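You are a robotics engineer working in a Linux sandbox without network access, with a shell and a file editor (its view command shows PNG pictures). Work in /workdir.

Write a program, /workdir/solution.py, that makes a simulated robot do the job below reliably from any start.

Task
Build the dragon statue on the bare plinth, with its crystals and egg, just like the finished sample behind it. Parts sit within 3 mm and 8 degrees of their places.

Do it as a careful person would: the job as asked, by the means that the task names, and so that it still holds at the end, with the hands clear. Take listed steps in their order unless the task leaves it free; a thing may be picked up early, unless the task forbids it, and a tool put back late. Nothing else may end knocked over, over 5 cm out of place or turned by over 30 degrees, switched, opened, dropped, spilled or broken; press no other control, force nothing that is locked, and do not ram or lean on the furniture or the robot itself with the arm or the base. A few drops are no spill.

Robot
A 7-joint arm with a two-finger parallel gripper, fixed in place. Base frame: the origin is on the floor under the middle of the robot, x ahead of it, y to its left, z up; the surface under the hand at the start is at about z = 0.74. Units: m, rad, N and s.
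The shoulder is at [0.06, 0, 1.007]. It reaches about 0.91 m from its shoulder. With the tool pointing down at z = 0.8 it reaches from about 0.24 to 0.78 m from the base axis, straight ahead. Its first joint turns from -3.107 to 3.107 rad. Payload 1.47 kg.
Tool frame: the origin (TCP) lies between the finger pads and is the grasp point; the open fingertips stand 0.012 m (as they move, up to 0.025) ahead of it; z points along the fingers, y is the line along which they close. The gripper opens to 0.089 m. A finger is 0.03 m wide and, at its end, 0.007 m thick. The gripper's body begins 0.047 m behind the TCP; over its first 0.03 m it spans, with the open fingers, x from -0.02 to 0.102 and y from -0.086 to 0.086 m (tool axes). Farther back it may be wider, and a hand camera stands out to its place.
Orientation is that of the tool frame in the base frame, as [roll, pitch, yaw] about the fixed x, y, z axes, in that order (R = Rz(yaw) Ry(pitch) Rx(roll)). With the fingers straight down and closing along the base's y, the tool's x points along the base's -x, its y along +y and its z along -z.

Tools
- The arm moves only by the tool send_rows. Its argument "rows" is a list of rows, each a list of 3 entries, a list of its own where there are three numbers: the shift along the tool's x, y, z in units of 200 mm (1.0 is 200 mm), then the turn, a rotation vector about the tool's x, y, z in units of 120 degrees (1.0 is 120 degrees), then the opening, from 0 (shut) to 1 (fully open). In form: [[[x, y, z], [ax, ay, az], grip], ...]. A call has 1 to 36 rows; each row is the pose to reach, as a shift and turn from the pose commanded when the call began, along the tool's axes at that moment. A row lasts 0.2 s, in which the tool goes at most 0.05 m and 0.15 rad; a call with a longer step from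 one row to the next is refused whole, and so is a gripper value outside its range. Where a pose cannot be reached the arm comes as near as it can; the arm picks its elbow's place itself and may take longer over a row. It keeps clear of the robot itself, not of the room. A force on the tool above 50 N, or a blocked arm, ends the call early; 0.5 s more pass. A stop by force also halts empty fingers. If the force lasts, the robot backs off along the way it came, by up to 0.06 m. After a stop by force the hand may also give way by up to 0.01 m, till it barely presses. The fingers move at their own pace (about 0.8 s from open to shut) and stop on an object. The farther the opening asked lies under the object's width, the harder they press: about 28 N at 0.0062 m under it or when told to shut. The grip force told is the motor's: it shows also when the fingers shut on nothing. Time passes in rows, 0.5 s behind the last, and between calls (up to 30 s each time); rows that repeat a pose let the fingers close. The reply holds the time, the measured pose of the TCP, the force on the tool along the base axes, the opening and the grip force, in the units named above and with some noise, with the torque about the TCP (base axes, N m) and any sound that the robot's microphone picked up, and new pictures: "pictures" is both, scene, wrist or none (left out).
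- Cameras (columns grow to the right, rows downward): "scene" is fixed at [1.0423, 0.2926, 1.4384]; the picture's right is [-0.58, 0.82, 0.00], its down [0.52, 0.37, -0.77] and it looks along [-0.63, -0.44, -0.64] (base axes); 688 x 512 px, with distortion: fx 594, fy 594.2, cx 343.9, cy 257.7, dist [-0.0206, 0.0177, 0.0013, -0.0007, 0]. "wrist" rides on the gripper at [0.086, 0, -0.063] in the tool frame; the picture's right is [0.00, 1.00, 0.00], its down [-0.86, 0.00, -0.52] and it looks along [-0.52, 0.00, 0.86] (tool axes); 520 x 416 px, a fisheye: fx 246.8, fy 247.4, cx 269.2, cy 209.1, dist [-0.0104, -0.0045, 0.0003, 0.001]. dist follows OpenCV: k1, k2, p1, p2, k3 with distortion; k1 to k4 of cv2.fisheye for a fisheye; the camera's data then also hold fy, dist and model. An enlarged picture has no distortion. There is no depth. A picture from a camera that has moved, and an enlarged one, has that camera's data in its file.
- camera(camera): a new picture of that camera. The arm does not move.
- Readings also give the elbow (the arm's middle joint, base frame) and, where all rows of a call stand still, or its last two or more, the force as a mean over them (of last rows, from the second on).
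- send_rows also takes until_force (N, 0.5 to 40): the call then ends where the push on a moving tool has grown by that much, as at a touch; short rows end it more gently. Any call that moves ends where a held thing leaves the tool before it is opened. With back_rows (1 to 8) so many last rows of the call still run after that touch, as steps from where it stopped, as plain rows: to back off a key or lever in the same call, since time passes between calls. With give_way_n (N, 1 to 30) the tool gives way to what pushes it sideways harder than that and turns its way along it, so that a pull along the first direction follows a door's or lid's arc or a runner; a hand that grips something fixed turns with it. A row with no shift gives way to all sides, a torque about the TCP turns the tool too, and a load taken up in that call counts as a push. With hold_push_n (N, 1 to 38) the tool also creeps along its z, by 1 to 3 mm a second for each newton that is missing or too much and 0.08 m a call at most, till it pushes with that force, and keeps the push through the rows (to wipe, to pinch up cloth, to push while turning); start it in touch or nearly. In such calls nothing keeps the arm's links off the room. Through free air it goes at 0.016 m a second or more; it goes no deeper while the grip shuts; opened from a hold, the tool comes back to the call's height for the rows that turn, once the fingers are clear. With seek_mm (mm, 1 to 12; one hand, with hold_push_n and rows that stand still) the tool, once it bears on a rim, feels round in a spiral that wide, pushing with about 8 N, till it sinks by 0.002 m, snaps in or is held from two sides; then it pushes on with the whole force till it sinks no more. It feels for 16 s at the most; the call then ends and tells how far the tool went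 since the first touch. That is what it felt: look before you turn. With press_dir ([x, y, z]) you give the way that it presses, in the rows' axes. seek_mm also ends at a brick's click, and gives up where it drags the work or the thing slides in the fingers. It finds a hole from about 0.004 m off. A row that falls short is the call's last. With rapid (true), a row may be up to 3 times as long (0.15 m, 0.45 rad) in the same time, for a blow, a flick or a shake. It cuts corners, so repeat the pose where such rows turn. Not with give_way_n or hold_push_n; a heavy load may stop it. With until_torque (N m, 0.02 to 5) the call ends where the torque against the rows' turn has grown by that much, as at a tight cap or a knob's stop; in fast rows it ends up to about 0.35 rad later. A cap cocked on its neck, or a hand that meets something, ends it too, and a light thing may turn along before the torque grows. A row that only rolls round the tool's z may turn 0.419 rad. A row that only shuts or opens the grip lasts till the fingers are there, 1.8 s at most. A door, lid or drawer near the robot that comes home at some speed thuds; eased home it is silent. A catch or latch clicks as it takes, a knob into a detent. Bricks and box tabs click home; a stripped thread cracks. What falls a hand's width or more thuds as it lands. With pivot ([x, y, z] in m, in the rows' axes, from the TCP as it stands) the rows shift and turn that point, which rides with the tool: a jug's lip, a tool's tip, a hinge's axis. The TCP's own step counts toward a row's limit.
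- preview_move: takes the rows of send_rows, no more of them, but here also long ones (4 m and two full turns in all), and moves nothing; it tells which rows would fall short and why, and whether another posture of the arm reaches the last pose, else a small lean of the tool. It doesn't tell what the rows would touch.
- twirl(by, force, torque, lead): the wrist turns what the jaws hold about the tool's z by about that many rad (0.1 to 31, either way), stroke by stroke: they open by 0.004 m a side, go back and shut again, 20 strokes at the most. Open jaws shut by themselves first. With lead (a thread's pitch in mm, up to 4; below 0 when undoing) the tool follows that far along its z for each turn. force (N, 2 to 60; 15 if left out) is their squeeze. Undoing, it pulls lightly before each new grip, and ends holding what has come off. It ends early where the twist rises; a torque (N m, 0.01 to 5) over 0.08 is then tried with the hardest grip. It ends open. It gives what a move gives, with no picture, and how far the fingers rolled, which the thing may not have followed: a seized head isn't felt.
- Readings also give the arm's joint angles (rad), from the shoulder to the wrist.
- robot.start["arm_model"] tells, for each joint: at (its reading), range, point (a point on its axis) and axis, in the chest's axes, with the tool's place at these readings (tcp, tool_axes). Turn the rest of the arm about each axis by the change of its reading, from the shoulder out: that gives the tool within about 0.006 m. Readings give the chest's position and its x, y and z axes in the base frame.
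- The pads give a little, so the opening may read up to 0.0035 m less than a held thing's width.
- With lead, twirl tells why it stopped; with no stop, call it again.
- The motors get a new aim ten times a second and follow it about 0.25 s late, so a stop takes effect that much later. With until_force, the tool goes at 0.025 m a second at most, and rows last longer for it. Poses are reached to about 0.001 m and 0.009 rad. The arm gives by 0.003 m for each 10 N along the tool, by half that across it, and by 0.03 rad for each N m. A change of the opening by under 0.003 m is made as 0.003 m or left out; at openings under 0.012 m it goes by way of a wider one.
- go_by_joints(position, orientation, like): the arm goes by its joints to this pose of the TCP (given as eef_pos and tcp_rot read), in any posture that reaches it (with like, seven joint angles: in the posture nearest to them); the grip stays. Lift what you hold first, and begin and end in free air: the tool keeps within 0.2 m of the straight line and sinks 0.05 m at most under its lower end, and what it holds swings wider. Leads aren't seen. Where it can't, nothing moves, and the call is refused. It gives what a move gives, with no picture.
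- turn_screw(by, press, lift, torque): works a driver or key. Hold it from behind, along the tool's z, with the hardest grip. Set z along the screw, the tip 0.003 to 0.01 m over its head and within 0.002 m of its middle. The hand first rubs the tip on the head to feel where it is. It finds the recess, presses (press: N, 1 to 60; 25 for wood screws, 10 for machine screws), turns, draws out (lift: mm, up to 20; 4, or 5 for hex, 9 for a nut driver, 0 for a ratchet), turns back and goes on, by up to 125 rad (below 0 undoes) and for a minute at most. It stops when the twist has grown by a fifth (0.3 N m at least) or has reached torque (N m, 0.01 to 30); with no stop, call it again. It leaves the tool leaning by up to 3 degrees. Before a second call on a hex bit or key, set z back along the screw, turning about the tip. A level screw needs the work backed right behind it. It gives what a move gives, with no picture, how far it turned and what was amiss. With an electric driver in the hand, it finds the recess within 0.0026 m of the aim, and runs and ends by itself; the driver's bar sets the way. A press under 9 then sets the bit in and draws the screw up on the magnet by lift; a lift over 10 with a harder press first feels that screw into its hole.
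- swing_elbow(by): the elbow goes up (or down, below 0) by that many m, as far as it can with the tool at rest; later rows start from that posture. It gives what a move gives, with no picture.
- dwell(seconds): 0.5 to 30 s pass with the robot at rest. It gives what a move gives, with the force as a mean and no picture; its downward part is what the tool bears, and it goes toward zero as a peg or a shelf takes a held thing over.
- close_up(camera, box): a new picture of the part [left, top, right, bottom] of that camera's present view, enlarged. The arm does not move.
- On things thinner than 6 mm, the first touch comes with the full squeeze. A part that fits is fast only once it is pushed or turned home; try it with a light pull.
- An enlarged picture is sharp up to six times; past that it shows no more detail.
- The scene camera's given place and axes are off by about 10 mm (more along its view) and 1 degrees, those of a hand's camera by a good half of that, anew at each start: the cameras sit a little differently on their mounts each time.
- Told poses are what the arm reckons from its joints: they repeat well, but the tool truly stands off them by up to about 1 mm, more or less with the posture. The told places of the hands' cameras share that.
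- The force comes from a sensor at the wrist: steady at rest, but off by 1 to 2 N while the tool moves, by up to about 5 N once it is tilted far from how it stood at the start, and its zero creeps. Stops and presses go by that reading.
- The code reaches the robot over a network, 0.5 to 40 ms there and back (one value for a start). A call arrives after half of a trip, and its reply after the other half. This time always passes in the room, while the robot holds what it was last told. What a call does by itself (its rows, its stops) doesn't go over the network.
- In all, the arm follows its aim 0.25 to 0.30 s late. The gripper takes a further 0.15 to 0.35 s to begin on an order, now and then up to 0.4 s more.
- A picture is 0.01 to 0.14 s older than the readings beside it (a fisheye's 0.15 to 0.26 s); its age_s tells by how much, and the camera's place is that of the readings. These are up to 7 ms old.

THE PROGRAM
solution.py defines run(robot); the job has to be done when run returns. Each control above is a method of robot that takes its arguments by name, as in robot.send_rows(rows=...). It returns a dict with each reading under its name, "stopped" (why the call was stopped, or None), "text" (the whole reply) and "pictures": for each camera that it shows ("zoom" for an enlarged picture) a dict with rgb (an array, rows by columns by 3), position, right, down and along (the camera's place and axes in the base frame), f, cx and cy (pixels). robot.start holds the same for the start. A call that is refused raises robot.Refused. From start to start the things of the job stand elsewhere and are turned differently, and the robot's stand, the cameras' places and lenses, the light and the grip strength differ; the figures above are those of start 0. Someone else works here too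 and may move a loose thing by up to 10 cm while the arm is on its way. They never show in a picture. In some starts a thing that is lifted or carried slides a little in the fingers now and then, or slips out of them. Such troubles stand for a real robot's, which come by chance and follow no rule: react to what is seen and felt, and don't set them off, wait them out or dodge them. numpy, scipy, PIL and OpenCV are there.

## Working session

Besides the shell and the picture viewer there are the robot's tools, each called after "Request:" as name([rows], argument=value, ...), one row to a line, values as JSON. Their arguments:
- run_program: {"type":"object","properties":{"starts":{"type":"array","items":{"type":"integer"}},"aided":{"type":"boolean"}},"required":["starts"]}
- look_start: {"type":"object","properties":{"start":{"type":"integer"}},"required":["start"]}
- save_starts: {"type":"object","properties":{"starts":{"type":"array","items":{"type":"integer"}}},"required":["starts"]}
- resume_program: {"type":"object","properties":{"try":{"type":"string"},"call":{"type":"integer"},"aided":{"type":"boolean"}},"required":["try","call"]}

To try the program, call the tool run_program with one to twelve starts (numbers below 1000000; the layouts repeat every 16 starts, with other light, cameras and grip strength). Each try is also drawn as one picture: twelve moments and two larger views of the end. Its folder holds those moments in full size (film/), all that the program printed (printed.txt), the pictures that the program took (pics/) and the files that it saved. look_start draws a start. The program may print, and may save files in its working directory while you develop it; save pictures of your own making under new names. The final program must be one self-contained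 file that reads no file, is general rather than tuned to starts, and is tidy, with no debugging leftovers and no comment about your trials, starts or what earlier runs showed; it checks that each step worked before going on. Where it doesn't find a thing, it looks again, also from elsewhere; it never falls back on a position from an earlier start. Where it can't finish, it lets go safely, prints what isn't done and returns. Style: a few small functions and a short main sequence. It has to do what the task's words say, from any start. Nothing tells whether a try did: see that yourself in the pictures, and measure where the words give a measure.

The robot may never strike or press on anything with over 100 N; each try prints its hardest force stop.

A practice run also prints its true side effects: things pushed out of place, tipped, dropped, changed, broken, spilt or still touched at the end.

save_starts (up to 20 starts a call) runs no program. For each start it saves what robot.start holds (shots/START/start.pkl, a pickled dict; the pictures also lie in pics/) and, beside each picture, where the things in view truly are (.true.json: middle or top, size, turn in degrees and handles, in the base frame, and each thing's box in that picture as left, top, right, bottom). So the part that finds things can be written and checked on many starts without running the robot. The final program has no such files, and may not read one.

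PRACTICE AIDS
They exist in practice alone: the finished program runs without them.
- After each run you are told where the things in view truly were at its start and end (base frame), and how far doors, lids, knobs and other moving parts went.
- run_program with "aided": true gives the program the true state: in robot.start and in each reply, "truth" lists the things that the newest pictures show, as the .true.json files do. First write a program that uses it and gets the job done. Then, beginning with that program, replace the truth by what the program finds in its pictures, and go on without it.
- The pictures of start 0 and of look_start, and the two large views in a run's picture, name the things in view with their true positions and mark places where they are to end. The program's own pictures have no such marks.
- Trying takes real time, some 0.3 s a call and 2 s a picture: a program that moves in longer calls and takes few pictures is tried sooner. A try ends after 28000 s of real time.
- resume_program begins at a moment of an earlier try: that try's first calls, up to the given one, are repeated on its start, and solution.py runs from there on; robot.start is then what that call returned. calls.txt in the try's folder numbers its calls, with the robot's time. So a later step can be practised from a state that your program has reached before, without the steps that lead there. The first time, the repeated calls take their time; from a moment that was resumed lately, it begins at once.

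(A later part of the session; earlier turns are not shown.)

```bash
cd /workdir; cat src/f_arm.py src/g_find.py
```

```text
# ---------------------------------------------------------------- the arm

CAMERA_AT = np.array([0.086, 0, -0.063])
SHORT = "the arm fell short"


def glide(start, goal, step, turn_step):
    """Poses from start to goal, turning the way round that the last joint can take."""
    spin = bearing(goal) - bearing(start) - roll_of(goal) + roll_of(start)
    shift, lean = goal[:3, 3] - start[:3, 3], lean_of(goal) - lean_of(start)
    count = int(np.ceil(max(norm(shift) / step, np.hypot(spin, norm(lean)) / turn_step, 1)))
    return [within_reach(pose(start[:3, 3] + k * shift, lean_of(start) + k * lean) @ hand((0, 0, 0), yaw_of(start) + k * spin))
            for k in np.arange(1, count + 1) / count]


def split(A, B):
    """Poses from A to B, each within a row's step of the one before."""
    distance, angle = apart(A, B)
    return [B] if distance < 0.048 and angle < 0.145 else split(A, halfway(A, B)) + split(halfway(A, B), B)


def tool_poses(start, joints):
    """The tool's poses for rows of joint angles."""
    model = start["arm_model"]
    T = pose(model["tcp"], turn_of(np.transpose(model["tool_axes"])))
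    for point, axis, turns in zip(*(np.array(column)[::-1] for column in (model["point"], model["axis"], (joints - model["at"]).T))):
        T = pose(point, turns[:, None] * axis) @ pose(-point) @ T
    return shifted(T, start["chest position"])


def ways_out(start, joints, goal):
    """Random ways from a posture to an easy one over the goal, as (joint angles, poses); those that keep high and in front come first."""
    easy, k = [bearing(goal), -0.2, 0, 1.7, 0, 1.65, np.clip(roll_of(goal), -3, 3)], np.linspace(0, 1, 33)[1:, None]
    ways = (1 - k) * joints + k * easy + 4 * k * (1 - k) * DICE.normal(0, 0.45, (500, 1, 7))
    ways = np.clip(ways, *0.98 * np.transpose(start["arm_model"]["range"]))
    poses = tool_poses(start, ways.reshape(-1, 7)).reshape(len(ways), -1, 4, 4)
    astray = np.maximum(abs(poses[..., :3, 3] - [0.55, -0.12, 1.2]) - [0.2, 0.3, 0.1], 0).sum((1, 2))
    return [(ways[k], poses[k]) for k in np.argsort(astray)[:60]]


class Arm:
    """Moves the robot by poses in the base frame; `aim` is the pose last commanded."""

    def __init__(self, robot):
        self.robot, self.width = robot, MAX_OPENING
        self.note(robot.start)
        self.aim = self.tcp
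        self.hand_camera, self.room_camera = Camera(self, "wrist"), Camera(self, "scene")

    def note(self, reply):
        self.tcp = pose(reply["eef_pos"], Rotation.from_euler("xyz", reply["tcp_rot"]).as_rotvec())
        self.time, self.force, self.opening, self.joints = reply["t"], np.array(reply["ft_force"]), reply["opening"], reply["joint angles"]
        return reply["stopped"]

    def send(self, path, **options):
        steps = [inv(self.aim) @ T for T in path]
        rows = [[(T[:3, 3] / 0.2).tolist(), (turn_of(T) / (120 * DEG)).tolist(), self.width / MAX_OPENING] for T in steps]
        reply = self.robot.send_rows(rows=rows, **options)
        stop = self.note(reply) or (SHORT if "out of reach" in reply["text"] else None)
        way, self.aim = unit(path[-1][:3, 3] - self.aim[:3, 3]), path[-1]
        if stop and "on the row's line" in stop:
            self.aim = shifted(self.aim, way * (way @ (self.tcp - self.aim)[:3, 3]))
        if stop and (apart(self.aim, self.tcp)[0] > 4 * MM or "on the row's line" not in stop):
            self.rest()
            self.aim = self.tcp
        return stop

    def follow(self, path, **options):
        """Goes through the poses; returns why it stopped on the way, if it did."""
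        path = [T for A, B in zip([self.aim] + path, path) for T in split(A, B)]
        for k in range(0, len(path), 36):
            if stop := self.send(path[k:k + 36], **options):
                return stop
        return None

    def move(self, goal, step=0.035, **options):
        return self.follow(glide(self.aim, goal, step, 0.1), **options)

    def jump(self, goal, like):
        try:
            stop = self.note(self.robot.go_by_joints(position=goal[:3, 3].tolist(), like=np.array(like).tolist(),
                                                     orientation=Rotation.from_matrix(goal[:3, :3]).as_euler("xyz").tolist()))
        except self.robot.Refused:
            return SHORT
        self.aim = self.tcp if stop else goal
        return stop

    def travel(self, goal, scene, load=None):
        """Goes up, across and down to the goal: low by rows where that works, else high by the joints."""
        ceiling = scene.points[:, 2].max() + 0.13 + (0 if load is None else norm(load, axis=1).max())
        flipped, twisted = self.joints[5] < -1, abs(self.joints[2]) > 0.9 or abs(self.joints[6] - roll_of(self.aim)) > 1.2
        steep = max(norm(lean_of(self.aim)), norm(lean_of(goal))) > 32 * DEG and apart(self.aim, goal)[1] > 15 * DEG
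        stop = SHORT if flipped or load is None and (twisted or steep) else self.follow(self.low_way(goal, scene, load, ceiling))
        return self.high_way(goal, scene, load, ceiling) if stop == SHORT else stop

    def high_way(self, goal, scene, load, ceiling):
        """Goes by the joints to above the goal, or else to an easy posture near there, and on by rows."""
        top = within_reach(at_height(goal, max(ceiling, goal[2, 3])))
        stop = self.move(at_height(self.aim, max(ceiling, self.aim[2, 3])))
        if stop is None or stop == SHORT and self.aim[2, 3] > ceiling - 0.06:
            stop = self.jump(top, [bearing(top), 0.2, 0, 1.7, 0, 1.24, np.clip(roll_of(top), -3, 3)])
        for _ in range(3):
            stop = self.unwind(goal, scene, load) if stop == SHORT else stop
        return stop or self.follow(self.low_way(goal, scene, load, ceiling))

    def unwind(self, goal, scene, load):
        """Takes the arm out of a twisted posture, in short hops that get away from the scene and keep clear of it."""
        for way, poses in ways_out(self.robot.start, self.joints, goal):
            gaps = np.array([scene.clearance(T, max(self.width, self.opening), load) for T in (self.tcp, *poses)])
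            if (gaps[1:] > np.minimum(gaps[:-1], 0.018)).all():
                return next(filter(None, map(self.jump, poses[1::2], way[1::2])), None)
        return SHORT

    def low_way(self, goal, scene, load, ceiling):
        """The poses on the lowest way to the goal that clears the scene."""
        steps = (0.04, 0.12) if load is None else (0.03, 0.08)
        for level in np.r_[np.arange(min(self.aim[2, 3], goal[2, 3]), ceiling, 0.015), ceiling]:
            start, end = (at_height(T, max(level, T[2, 3])) for T in (self.aim, goal))
            across = glide(start, end, *steps)
            if all(scene.clearance(T, max(self.width, self.opening), load) > 0.018 for T in across[:-1]):
                break
        return glide(self.aim, start, *steps) + across + glide(end, goal, *steps)

    def trim(self, goal):
        """Takes out the little by which the tool has come to rest beside the goal."""
        self.rest()
        self.move(shifted(self.aim, (goal - self.tcp)[:3, 3]))
        self.rest()

    def grip(self, width):
        self.width = float(np.clip(width, 0, MAX_OPENING))
        self.send([self.aim])

    def rest(self):
        self.note(self.robot.dwell(seconds=0.5))


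class Camera:
    """One of the two cameras; `mount` corrects its told place and `gains` its colour cast."""

    def __init__(self, arm, name):
        self.arm, self.name, self.mount, self.gains = arm, name, np.eye(4), np.ones(3)
        self.first = Picture(arm.robot.start["pictures"][name], arm.tcp, arm.opening, self.mount)

    @property
    def place(self):
        return (self.arm.tcp @ inv(self.first.tcp) if self.name == "wrist" else np.eye(4)) @ self.first.told @ self.mount

    def photograph(self, centre=None, radius=None):
        """A picture with the arm at rest: the whole view, or enlarged round a ball."""
        self.arm.rest()
        box, lens, robot = None, self.first.lens, self.arm.robot
        if centre is not None:
            u = pixels(lens, apply(inv(self.place), centre) + radius * GLOBE)
            box = np.clip([u.min(0), u.max(0)], 0, lens["rgb"].shape[1::-1]).astype(int)
        if box is None or np.ptp(box, axis=0).min() < 30 or np.ptp(box, axis=0).max() > 330:
            data = robot.camera(camera=self.name)["pictures"][self.name]
        else:
            data = robot.close_up(camera=self.name, box=box.ravel().tolist())["pictures"]["zoom"]
        return Picture(data, self.arm.tcp, self.arm.opening, self.mount, self.gains)


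def aimed(target, distance, yaw, tilt, pitch):
    """The pose of the tool in which the hand camera sees the target `pitch` off the fingers' direction."""
    turned = hand((0, 0, 0), yaw, tilt)
    return shifted(turned, target - apply(turned, CAMERA_AT + distance * np.array([-np.sin(pitch), 0, np.cos(pitch)])))


def viewpoints(target, scene, distance, count, worth=lambda T: 1):
    """Poses of the tool from which the hand camera sees the target from well-spread directions."""
    options = []
    for yaw in np.arange(0, 360, 30) * DEG:
        for tilt, pitch in np.radians([(0, 25), (15, 15), (-12, 33), (-25, 33), (28, 10)]):
            for extra in (0, 0.04, 0.08):
                T = aimed(target, distance + extra, yaw, tilt, pitch)
                if spare_reach(T) > 0 and abs(roll_of(T)) < MAX_ROLL and scene.clearance(T, MAX_OPENING) > 0.025:
                    options.append((T, unit(target - apply(T, CAMERA_AT))))
                    break
    if len(options) <= count:
        return [T for T, _ in options]
    poses, sights = map(np.array, zip(*options))
    values, spread, chosen = np.array([worth(T) for T in poses]), 1 + sights[:, 2] / 2, []
    for _ in range(count):
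        chosen.append(np.argmax(values * spread))
        spread = norm(sights[:, None] - sights[chosen], axis=2).min(1)
    return list(poses[chosen])


def tour(arm, scene, poses, centre=None, radius=None):
    """Takes a picture from each of the poses, the nearest first."""
    pictures, arm.width = [], MAX_OPENING
    while poses:
        T = poses.pop(np.argmin([abs(roll_of(T) - roll_of(arm.aim)) + 3 * apart(T, arm.aim)[0] for T in poses]))
        if not arm.travel(T, scene):
            pictures.append(arm.hand_camera.photograph(centre, radius))
    return pictures


# ---------------------------------------------------------------- finding the plinth and the parts

TABLE, STATUE_HEIGHT = 0.74, 0.21
SURE, CERTAIN = 0.55, 0.75
TINTS, UNSEEN = {"red": 0.32, "blue": 0.27, "green": 0.2, "gold": 0.3}, 255
AROUND_BOARD = np.array([[0.16, 0.25], [0.16, 0.04]])
SKY = Scene(TABLE + STATUE_HEIGHT, {}, {}, np.array([[0.5, 0, TABLE + STATUE_HEIGHT]]))


def seek_plinth(arm, centre, span, yaws, filled=()):
    """Looks for the plinth within `span` of a point, and calibrates the hand camera if it is bare; returns its pose, or None."""
    for picture in tour(arm, SKY, [aimed(centre, 0.4, np.arctan2(centre[1], centre[0]), 15 * DEG, 15 * DEG)]):
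        _, guess = match_plinth(picture, centre, span, yaws, 3 * MM)
        if len(pictures := tour(arm, SKY, viewpoints(guess[:3, 3], SKY, 0.3, 6), guess[:3, 3], 0.135)) < 3:
            break
        yaws = [yaw for yaw in yaws if abs(np.sin(yaw - heading(guess))) < 0.1]
        _, guess = max((match_plinth(view, guess[:3, 3], 0.03, yaws, 1.5 * MM) for view in pictures), key=lambda match: match[0])
        plinth, mount, share = calibrate(pictures, guess, filled)
        if share > SURE:
            if not filled:
                arm.hand_camera.mount, arm.hand_camera.gains = mount, arm.hand_camera.gains * colour_gains(pictures, plinth)
            return plinth
    return None


def find_plinth(arm):
    """Looks over the table till the bare plinth is found."""
    for x, y in [(0.58, -0.1), (0.56, 0.2), (0.5, -0.4), (0.42, 0.0)]:
        plinth = seek_plinth(arm, np.array([x, y, TABLE + (BOARD_SIZE[2] + PLINTH_SIZE[2]) * MM]), 0.24, np.arange(0, 360, 5) * DEG)
        if plinth is not None:
            return plinth
    raise Trouble("the bare plinth was not found")


def follow_plinth(arm, scene, just_seen=None):
    """The scene with the plinth measured anew, in case it has moved, and with the parts that sit on it taken along."""
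    filled = [name for name, part in KIT.items() if scene.seated(part)]
    plinth = seek_plinth(arm, scene.plinth[:3, 3], 0.12, heading(scene.plinth) + np.arange(-45, 46, 5) * DEG, filled)
    if plinth is None:
        return scene
    scene = scene.with_block("plinth", plinth, PLINTH_SIZE)
    return replace(scene, poses={**scene.poses, **{name: scene.home(KIT[name]) for name in filled if name != just_seen}})


def colour_map(picture, scene):
    """For each pixel the number of its colour in TINTS, counted from 1; 0 for none, UNSEEN for what is known already."""
    labels = np.max([number * (tint(picture.rgb, colour) > TINTS[colour]) for number, colour in enumerate(TINTS, 1)], axis=0).astype(np.uint8)
    return np.where(known(picture, scene), UNSEEN, cv2.dilate(labels, np.ones((2, 2))))


def carve(pictures, scene, low, high, pitch):
    """The lumps of new things in a box of space, as (colour, points): places that show one colour from nearly all sides."""
    maps = [colour_map(picture, scene) for picture in pictures]
    heights = np.arange(low[2], high[2], pitch)
    floor = lattice(low, [*high[:2], low[2]], pitch)[:, :, 0]
    volume = np.zeros((len(heights), *floor.shape[:2]), np.uint8)
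    for layer, z in zip(volume, heights - low[2]):
        votes = np.array([cv2.remap(labels, picture.project(floor + z * UP), None, cv2.INTER_NEAREST, borderValue=UNSEEN)
                          for picture, labels in zip(pictures, maps)])
        hits = np.array([(votes == number).sum(0) for number in range(1, len(TINTS) + 1)])
        likely = hits.max(0) >= np.maximum(3, (votes == 0).sum(0))
        against = (votes[:, likely] == 0) & ~np.array([hidden(picture, floor[likely] + z * UP, scene) for picture in pictures])
        layer[likely] = (1 + hits[:, likely].argmax(0)) * (hits[:, likely].max(0) > 3 * against.sum(0))
    lumps = []
    for number, colour in enumerate(TINTS, 1):
        labels, count = ndimage.label(ndimage.binary_dilation(volume == number))
        lumps += [(colour, np.argwhere((labels == k) & (volume == number))[:, [1, 2, 0]] * pitch + low) for k in range(1, count + 1)]
    return [(colour, points) for colour, points in lumps if len(points) * pitch ** 3 > 1500 * MM ** 3]


def misfit(part, T, lump):
    """How badly the part at T covers the lump."""
    own = apply(T, part.inside)
    return cKDTree(lump).query(DICE.choice(own, 200))[0].mean() + cKDTree(own).query(DICE.choice(lump, 200))[0].mean()


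def quarter_turns(T, count=4):
    return [T @ upright((0, 0, 0), k * 90 * DEG) for k in range(count)]


def stand_on(scene, part, lump):
    """The poses in which the part can stand where the lump is, square to the plinth."""
    middle = upright(lump.mean(0), heading(scene.plinth))
    return [at_height(T @ pose(-part.centre_of_mass), scene.stand_top) for T in quarter_turns(middle, 4 // part.symmetry)]


def survey(arm, plinth):
    """The scene with each part on its stand; what stands off the board is clutter, and a fence keeps the hand from what lies beyond."""
    board = plinth @ pose(np.array([*BOARD_MIDDLE, -PLINTH_SIZE[2]]) * MM)
    scene = Scene(board[2, 3] - BOARD_SIZE[2] * MM, {}, {}, np.zeros((0, 3)))
    scene = scene.with_block("board", board, BOARD_SIZE).with_block("plinth", plinth, PLINTH_SIZE)
    pictures, lumps, around = [], [], []
    for x, y, count in [(-0.22, 0.02, 5), (0.22, 0.02, 5), (0.12, -0.22, 2)]:
        pictures += tour(arm, SKY, viewpoints(apply(plinth, [x, y, 0]), SKY, 0.3, count))
    box = apply(plinth, [[-0.42, -0.38, -0.024], [0.42, 0.22, 0.18]])
    for colour, lump in carve(pictures, scene, box.min(0), box.max(0), 4 * MM):
        (lumps if scene.over_board(lump.mean(0)) else around).append((colour, lump))
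    parts = list(KIT.values())
    costs = np.array([[min(misfit(part, T, lump) for T in stand_on(scene, part, lump)) + (colour != part.colour) for colour, lump in lumps]
                      for part in parts])
    for i, k in zip(*linear_sum_assignment(costs)):
        if costs[i, k] < 1:
            T = best_fit(parts[i], stand_on(scene, parts[i], lumps[k][1]), pictures, scene, slack=(20, 20, 1, 0, 0, 0), reaches=(6, 4, 3)).pose
            scene = scene.with_part(parts[i].name, T).with_stand(parts[i], T)
    fence = lattice((-0.55, -0.3, -0.04), (0.55, 0.3, 0.16), (1.1, 0.025, 0.025)).reshape(-1, 3)
    return scene.with_clutter(apply(plinth, fence), *(lump[::3] for _, lump in around))


def refine_plinth(arm, scene):
    """The scene with the bare plinth measured from near and far, which also calibrates the hand camera better."""
    centre = scene.plinth[:3, 3]
    poses = viewpoints(centre, scene, 0.19, 8) + viewpoints(centre, scene, 0.3, 5)
    plinth, mount, share = calibrate(tour(arm, scene, poses, centre, 0.125), scene.plinth)
    if share < SURE:
        return follow_plinth(arm, scene)
    arm.hand_camera.mount = mount
    return scene.with_block("plinth", plinth, PLINTH_SIZE)


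def calibrate_room_camera(arm, scene):
    """Corrects the room camera's told place and its colours on the bare plinth."""
    camera, centre = arm.room_camera, scene.plinth[:3, 3]
    arm.travel(hand(centre + 0.1 * unit((centre - camera.place[:3, 3]) * [1, 1, 0]) + 0.3 * UP, 0), scene)
    for radius in (0.2, 0.135):
        picture = camera.photograph(centre, radius)
        seen, mount, share = calibrate([picture], match_plinth(picture, centre, 0.08, [heading(scene.plinth)], 1.5 * MM)[1])
        if share > SURE:
            camera.mount = inv(picture.told) @ scene.plinth @ inv(seen) @ picture.told @ mount
            camera.gains = camera.gains * colour_gains([picture], seen)


def in_view(points, eye, others):
    """The share of the points that show against no part."""
    centre = points.mean(0)
    sketch = Sketch(eye, centre, norm(points - centre, axis=1).max(), 60)
    sketch.draw_parts(others.poses)
    return 1 - sketch.covered(points).mean()


def look_at(arm, others, points, count, radius=0):
    """Close pictures of the thing that these points lie on, which is at least so large."""
    scene, centre = others.with_clutter(points), (points.min(0) + points.max(0)) / 2
    radius = norm(points - centre, axis=1).max(initial=radius)
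    poses = viewpoints(centre, scene, 0.15 + radius, count, lambda T: 0.1 + in_view(points[::5], apply(T, CAMERA_AT), others))
    return tour(arm, scene, poses, centre, radius + 0.012)


def locate(arm, others, part, guess):
    """Measures the part's pose; unless it was put in its place, each way that its peg can sit is tried."""
    pictures = look_at(arm, others, apply(guess, part.surface), 3)
    ways = 1 if others.with_part(part.name, guess).seated(part) else 4 // part.symmetry
    return best_fit(part, quarter_turns(guess, ways), pictures, others, slack=(20, 20, 20, 15, 15, 5))


def identify(arm, others, part, lump):
    """Measures the pose of a part that lies anyhow where the lump is; looks twice if that is doubtful."""
    best = Fit(pose(lump.mean(0)))
    for _ in range(2):
        if len(pictures := look_at(arm, others, lump, 6, part.radius)) > 2:
            result = wide_fit(part, swarm(part, lump.mean(0), pictures, others), pictures, others)
            best = max(best, result, key=lambda result: result.share)
        if not 0.4 < best.share < CERTAIN:
            break
        lump = apply(best.pose, part.surface)
    return best


def search(arm, others, part, near):
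    """Looks for a lost part near a point, then on and around the board. What stands upright off the board is the sample's."""
    spots = apply(others.plinth, lattice((-0.33, -0.2, 0), (0.33, 0.06, 0), (0.22, 0.26, 1)).reshape(-1, 3))
    for centre in [np.r_[near[:2], spots[0, 2]], *spots[np.argsort(norm(spots - near, axis=1))]]:
        if len(pictures := tour(arm, SKY, viewpoints(centre, SKY, 0.26, 6))) < 3:
            continue
        lumps = carve(pictures, others, np.r_[centre[:2] - 0.18, others.floor + 2 * MM], centre + 0.18, 4 * MM)
        lumps = [lump for colour, lump in lumps if colour == part.colour and others.over_board(lump.mean(0), AROUND_BOARD)]
        for lump in sorted(lumps, key=len, reverse=True)[:3]:
            result = identify(arm, others, part, lump)
            if result.share > SURE and (tilt_of(result.pose) > 8 * DEG or others.over_board(result.pose[:3, 3])):
                return result.pose
    return None


def squared(scene, part, T):
    """The pose, set upright and square to the plinth if the part stands nearly so."""
    askew = wrap(4 * (heading(T) - heading(scene.plinth))) / 4
    if tilt_of(T) > 4 * DEG or (abs(askew) > 8 * DEG and part.symmetry == 1):
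        return T
    return upright(apply(T, part.centre_of_mass), heading(T) - askew) @ pose(-part.centre_of_mass)


def find(arm, scene, part):
    """The scene with the part's pose measured anew, or without the part if it is nowhere to be found."""
    others, last = scene.without(part.name), scene.poses.get(part.name)
    result = Fit(arm.tcp) if last is None else locate(arm, others, part, last)
    T = result.pose if result.share > SURE else search(arm, others, part, result.pose[:3, 3])
    if T is None:
        return others
    if tilt_of(T) < 4 * DEG and abs(T[2, 3] - scene.stand_top) < 2.5 * MM and apart(T, scene.blocks.get(part.name, [T])[0])[0] < 0.02:
        others = others.with_block(part.name, at_height(squared(scene, part, T), scene.stand_top))
    elif tilt_of(T) > 25 * DEG and (gap := others.ground_gap(apply(T, part.solid))) < 2 * MM:
        T = shifted(T, -gap * UP)
    return others.with_part(part.name, T)
```

```bash
cd /workdir; cat src/h_plan.py
```

```text
# ---------------------------------------------------------------- choosing a grasp and a place

PAD = np.array([15, 18.5]) * MM
PICK_PLAY, RELEASE_PLAY, HOVER = 13 * MM, 8 * MM, 0.05
CRAMPED = 25
TILTS, SLOPES = np.arange(-63, 64, 9) * DEG, np.radians([0, 0, 0, 0, -25, 25])


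@dataclass
class Grasp:
    """The tool's pose in the part's frame, the part's width between the pads, and how unsure the hold is."""
    tool: np.ndarray
    width: float
    risk: float = 0

    def like(self, other):
        return abs(self.tool[:3, 1] @ other.tool[:3, 1]) > np.cos(15 * DEG) and abs(self.width - other.width) < 8 * MM


@dataclass
class Place:
    """A pose in which to let go of a part, the height of the ground under it, and how awkward it is to go on from there."""
    name: str
    pose: np.ndarray
    ground: float
    cost: float = 0


def squeeze(points, spots):
    """Closes the pads on points given in the tool's axes, with their middles at each of the spots (x, z).

    Returns for both pads how far out they stop, and where (x, z) the part bulges most on or just beside them."""
    x, y, z = points.T
    beyond, out = np.maximum(abs(x - spots[:, :1]) - PAD[0], abs(z - spots[:, 1:]) - PAD[1]), np.array([[y], [-y]])
    weights = (beyond < 3 * MM) * np.exp(out / MM) + 1e-99
    return np.where(beyond < 0, out, -1).max(2), weights @ points[:, ::2] / weights.sum(2, keepdims=True)


def proper_grasps(part):
    """Grasps of the upright part from above, with the fingertips clear of what it stands on."""
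    grasps = []
    for yaw in part.grip_yaw + np.arange(0, 360, 90 if part.symmetry == 4 else 180) * DEG:
        for tilt in np.arange(-35, 36, 2.5) * DEG:
            pads = hand(np.array(part.grip) * MM, yaw, tilt)
            pads = at_height(pads, max(pads[2, 3], PAD @ [abs(np.sin(tilt)), np.cos(tilt)] + 3 * MM))
            width = 2 * squeeze(apply(inv(pads), part.surface), np.zeros((1, 2)))[0].max()
            grasps.append(Grasp(pads @ pose((PAD[1] - fingertip(width)) * UP), width))
    return grasps


def loose_grasps(part, T, margin=3.5):
    """Grasps of a part that lies anyhow: the pads close level on two opposite bulges, at least `margin` mm inside their edges."""
    solid, centre = apply(T, part.solid[::1 + len(part.solid) // 2500]), apply(T, part.centre_of_mass)
    heights, pitch = solid[:, 2] - centre[2], np.clip(part.radius / 12, 1.5 * MM, 5 * MM)
    spread, low = min(part.radius + 10 * MM, 60 * MM), heights.min() + 1.5 * MM - 2 * pitch
    corners = lattice((-spread, low), (spread, heights.max() - 6 * MM), pitch).reshape(-1, 2)
    grasps = []
    for yaw in np.arctan2(T[1, 2], T[0, 2]) + np.arange(0, 180, 10) * DEG:
        for tilt in TILTS:
            axes, sin, cos = hand(centre, yaw, tilt), np.sin(tilt), np.cos(tilt)
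            spots = (corners + [0, PAD @ [abs(sin), cos]]) @ [[cos, sin], [sin, -cos]]
            stops, bulges = squeeze(apply(inv(axes), solid), spots)
            widths, margins, levers = stops.sum(0), (PAD - abs(bulges - spots)).min((0, 2)) / MM, norm(bulges.mean(0), axis=1)
            skews = norm(bulges[0] - bulges[1], axis=1) / np.maximum(widths, MM)
            risks = 15 * skews + np.maximum(8 - margins, 0) + (levers + widths) / (20 * MM) + 2 * (widths < 10 * MM)
            sound = (margins > margin) & (skews < 0.3) & (levers * part.weight < 0.04)
            for k in np.flatnonzero(sound & (widths > 6 * MM) & (widths < MAX_OPENING - 10 * MM)):
                tool = inv(T) @ axes @ pose([spots[k, 0], (stops[0, k] - stops[1, k]) / 2, spots[k, 1] + PAD[1] - fingertip(widths[k])])
                grasps += [Grasp(tool * flip, widths[k], risks[k]) for flip in (1, [-1, -1, 1, 1])]
    return grasps


def grasp_sets(part, T):
    """The kinds of grasp to try in turn; the last are slight ones, also slanted to reach farther or to get past something."""
    if tilt_of(T) < 25 * DEG:
        yield proper_grasps(part)
    yield loose_grasps(part, T)
    for sideways, away in np.radians([(0, 0), (0, 8), (0, 16), (25, 0), (-25, 0), (0, 28), (0, -25)]):
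        yield loose_grasps(part, pose(turn=sideways * np.cross(UP, outward(T)) - away * outward(T)) @ T, 1.5)


def strain(T):
    """How awkward poses of the tool are, also with one finger under the other; infinite where they can't be had."""
    lean, roll = np.arccos(np.clip(-T[..., 2, 2], -1, 1)), abs(roll_of(T))
    possible = (lean < MAX_LEAN) & (roll < MAX_ROLL + 0.2) & (spare_reach(shifted(T, 0.04 * UP)) > 0)
    folded, wound = np.maximum(spare_reach(T) - 0.42, 0), np.maximum(roll - MAX_ROLL, 0)
    return np.where(possible, 4 * lean + 15 * T[..., 2, 1] ** 2 + 0.15 * roll + 10 * wound + 100 * folded, np.inf)


def effort(others, tools, widths, ground, play):
    """How awkward it is to grip at each of the tool's poses; infinite where the arm can't get there or a finger meets the ground."""
    lowest = tools[:, 2, 3] + fingertip(widths) * tools[:, 2, 2] - PAD[0] * abs(tools[:, 2, 0]) - (widths / 2 + 13 * MM) * abs(tools[:, 2, 1])
    costs, free = np.full(len(tools), np.inf), lowest > ground + 1 * MM
    costs[free] = strain(tools[free])
    free = costs < np.inf
    costs[free] += CRAMPED * ~others.open_to(tools[free], widths[free] + play)
    return costs


def efforts(others, grasps, places, play):
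    """How awkward each grasp is at each place."""
    tools, widths = np.reshape([grasp.tool for grasp in grasps], (-1, 4, 4)), np.array([grasp.width for grasp in grasps])
    return np.reshape([place.cost + effort(others, place.pose @ tools, widths, place.ground, play) for place in places], (len(places), len(grasps)))


def picking(others, part, starts, grasps):
    """How awkward each grasp is with the part in each of the starts."""
    grounds = [T[2, 3] if tilt_of(T) < 4 * DEG else min(others.board_top, apply(T, part.solid)[:, 2].min()) for T in starts]
    return efforts(others, grasps, [Place("start", T, ground) for T, ground in zip(starts, grounds)], PICK_PLAY)


def outlook(others, part, grasps, starts, places):
    """For each start, how awkward it is at best to get the part from there to one of the places."""
    onward = efforts(others, grasps, places, RELEASE_PLAY).min(0, initial=np.inf) + [grasp.risk for grasp in grasps]
    best = [k for k in np.argsort(onward)[:1000] if onward[k] < np.inf and fits_round(part, grasps[k])]
    return (picking(others, part, starts, [grasps[k] for k in best]) + onward[best]).min(1, initial=40)


def fits_round(part, grasp):
    """Whether the slightly opened hand keeps off the part."""
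    return hand_clearance(grasp.tool, min(grasp.width + RELEASE_PLAY, MAX_OPENING), part.solid) > 0.5 * MM


def backed(tool, by=HOVER):
    return tool @ pose(-by * UP)


def crowding(others, part, T, grasp, play):
    """How tight it is for the hand, which comes and goes along its fingers and takes the part straight up or down.

    It is infinite where the hand would touch something."""
    opening, tool, own = min(grasp.width + play, MAX_OPENING), T @ grasp.tool, apply(T, part.solid)
    empty = [backed(tool, by) for by in (0, 0.015, 0.03, HOVER)] + [shifted(backed(tool), rise * UP) for rise in (0.025, 0.05)]
    laden = [shifted(tool, rise * UP) for rise in (0.02, 0.04, 0.07, 0.1)]
    if min(others.clearance(tool, width) for width in (opening, grasp.width)) < 0.5 * MM:
        return np.inf
    gaps = np.array([min(hand_clearance(within_reach(T), opening, points) for T in way)
                     for way, points in ((empty, own), (empty + laden, others.things))]) / MM
    return np.inf if gaps.min() < 0.5 else max(0, *([4, 10] - gaps))


def best_move(others, part, start, places, grasps):
    """The best grasp and place, or None; there is no start if the part is in the hand already."""
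    costs = efforts(others, grasps, places, RELEASE_PLAY) + [grasp.risk for grasp in grasps]
    if start is not None:
        costs += picking(others, part, [start], grasps)
    axes, best, choice = np.reshape([grasp.tool[:3, :3] for grasp in grasps], (-1, 9)), np.inf, None
    for _ in range(300):
        if costs.min(initial=np.inf) >= best:
            break
        i, k = np.unravel_index(costs.argmin(), costs.shape)
        at_start = 0 if start is None else crowding(others, part, start, grasps[k], PICK_PLAY)
        at_end = 0 if at_start == np.inf else crowding(others, part, places[i].pose, grasps[k], RELEASE_PLAY)
        if costs[i, k] + max(at_start, at_end) < best:
            best, choice = costs[i, k] + max(at_start, at_end), (grasps[k], places[i])
        alike = axes @ axes[k] > 2.999
        costs[:, alike] += min(at_start, 2)
        costs[i, alike] += min(at_end, 2)
        costs[i if at_start < np.inf else slice(None), k] = np.inf
    return choice


def sockets(name, seats, costs, part):
    """Places with the peg in a socket, all the way or far enough to stay there."""
    return [Place(name, shifted(seat, rise * MM * UP), seat[2, 3], cost + rise / 2 + 2 * max(rise + 8 - part.peg_length, 0))
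            for seat, cost in zip(seats, costs) for rise in np.arange(0, part.peg_length - 3.5, 2)]


def goal_places(scene, part):
    """The part's own socket, between where it should be and where the part under it was seen."""
    seat = scene.home(part)
    if part.parent in scene.poses:
        seen = halfway(seat, scene.poses[part.parent] @ pose(np.array(part.socket) * MM))
        seat = upright([*seen[:2, 3], seat[2, 3]], heading(seen))
    return sockets("goal", quarter_turns(seat, part.symmetry), [0, 20, 20, 20], part)


def stand_places(scene, part):
    """The sockets of the free stands that take the part's peg."""
    stands = [T for name, (T, _) in scene.blocks.items() if name in KIT and KIT[name].peg_width == part.peg_width]
    above = part.solid[part.solid[:, 2] > 0]
    seats = [seat for T in stands for seat in quarter_turns(T) if scene.headroom(seat[None], above).min() > -4 * MM]
    costs = outlook(scene, part, proper_grasps(part), seats, goal_places(scene, part))
    return sockets("stand", seats, costs - costs.min(initial=np.inf), part)


def free_spots(scene, count):
    """Random points on the board and on the plinth that are away from their edges and from the parts."""
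    spots = np.vstack([apply(T, DICE.uniform(-1, 1, (count, 3)) * (box[0, 1] - [margin, margin, 0]))
                       for (T, box), margin in ((scene.blocks["board"], 0.06), (scene.blocks["plinth"], 0.035))])
    return spots[cKDTree(scene.things[:, :2]).query(spots[:, :2])[0] > 0.05]


def settle(part, turns):
    """How the part comes to lie on level ground when it is let go in each of these turns."""
    points = part.solid[ConvexHull(part.solid).vertices] - part.centre_of_mass
    for step in np.linspace(0.12, 0, 150):
        feet = turns @ pose(points[(turns[:, 2, :3] @ points.T).argmin(1)])
        turns = pose(turn=step * np.cross(unit(feet[:, :3, 3]), UP)) @ turns
    return turns


def ways_to_lie(part, grasps):
    """The commonest ways in which the part comes to lie, each with grasps and with the turns in which they let it go for that."""
    grasps = DICE.choice(grasps, 1500)
    turns = np.array([hand((0, 0, 0), 0, DICE.choice(TILTS)) @ pose(turn=(DICE.choice(SLOPES), 0, 0)) @ inv(grasp.tool) for grasp in grasps])
    turns[:, :3, 3] = 0
    rests, *nudged = (settle(part, pose(turn=np.radians([x, y, 0])) @ turns) for x, y in [(0, 0), (0, 12), (0, -12), (8, 0), (-8, 0)])
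    left = np.all([(rests * other)[:, 2].sum(1) > np.cos(60 * DEG) for other in nudged], axis=0)
    for _ in range(6):
        alike = (rests[:, 2] @ rests[:, 2].T > np.cos(12 * DEG)) & left
        rest, members = rests[alike.sum(1).argmax()], alike[alike.sum(1).argmax()]
        if members.sum() > 2:
            near = turns[members, 2] @ rest[2] > np.cos(15 * DEG)
            yield rest, grasps[members], np.where(near[:, None, None], rest, rest @ inv(rests[members]) @ turns[members])
        left &= ~members


def laid(part, spots, turns):
    """Poses in which the part has these turns, its centre of mass over the spots and its lowest point level with them."""
    poses = turns @ pose(-part.centre_of_mass)
    return pose(spots - apply_each(poses, part.solid)[..., 2].min(1, keepdims=True) * UP) @ poses


def board_places(scene, part, grasps):
    """Places to let go of the part, so that it can be taken better. A flat one may lie on a stand, where the pads get round it."""
    onward, places = stand_places(scene, part) + goal_places(scene, part), []
    for rest, holds, turns in ways_to_lie(part, grasps):
        spots = free_spots(scene, 2000)
        k, spins = DICE.integers(len(holds), size=len(spots)), pose(turn=DICE.uniform(-np.pi, np.pi, (len(spots), 1)) * UP)
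        holds, turns, drops = holds[k], turns[k], DICE.choice([0, 5, 10, 16], len(spots)) * MM
        if np.ptp(part.solid @ rest[2, :3]) < STAND_SIZE[2] * MM:
            spots[::2] = DICE.choice([T[:3, 3] for name, (T, _) in scene.blocks.items() if name in KIT], len(spots[::2]))
            turns[::2] = rest
        releases, rests = laid(part, spots + drops[:, None] * UP, spins @ turns), laid(part, spots, spins @ rest)
        costs = 8 * np.arccos(np.clip(turns[:, 2] @ rest[2], -1, 1)) + drops / (4 * MM) + 30 * abs(apply(inv(scene.plinth), spots)[:, 1])
        tools, widths = releases @ [grasp.tool for grasp in holds], np.array([grasp.width for grasp in holds])
        rough = costs + effort(scene, tools, widths, scene.board_top, RELEASE_PLAY) + DICE.uniform(0, 8, len(spots))
        clear = np.all([scene.headroom(poses, part.solid[::5], 4).min(1) > -2 * MM for poses in (releases, rests)], axis=0)
        best = [k for k in np.argsort(rough) if clear[k] and rough[k] < np.inf][:80]
        ahead = outlook(scene, part, loose_grasps(part, rest), rests[best], onward) + DICE.uniform(0, 2, len(best))
        places += [Place("board", releases[best[k]], scene.board_top, costs[best[k]] + ahead[k]) for k in np.argsort(ahead)[:12]]
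    return places


def plan(others, part, start, grasps, failed=()):
    """A grasp and a place that bring the part nearer to its goal, or None. A part held anyhow goes on a stand first."""
    if start is not None:
        costs = picking(others, part, [start], grasps)[0]
        grasps = [grasps[k] for k in np.flatnonzero(costs < costs.min(initial=np.inf) + CRAMPED / 2) if fits_round(part, grasps[k])]
    for name in ("goal", "stand", "board") if all(grasp.risk == 0 for grasp in grasps) else ("stand", "goal", "board"):
        if grasps and failed.count(name) < 2:
            places = board_places(others, part, grasps) if name == "board" else (goal_places if name == "goal" else stand_places)(others, part)
            if choice := best_move(others, part, start, places, grasps):
                return choice
    return None
```

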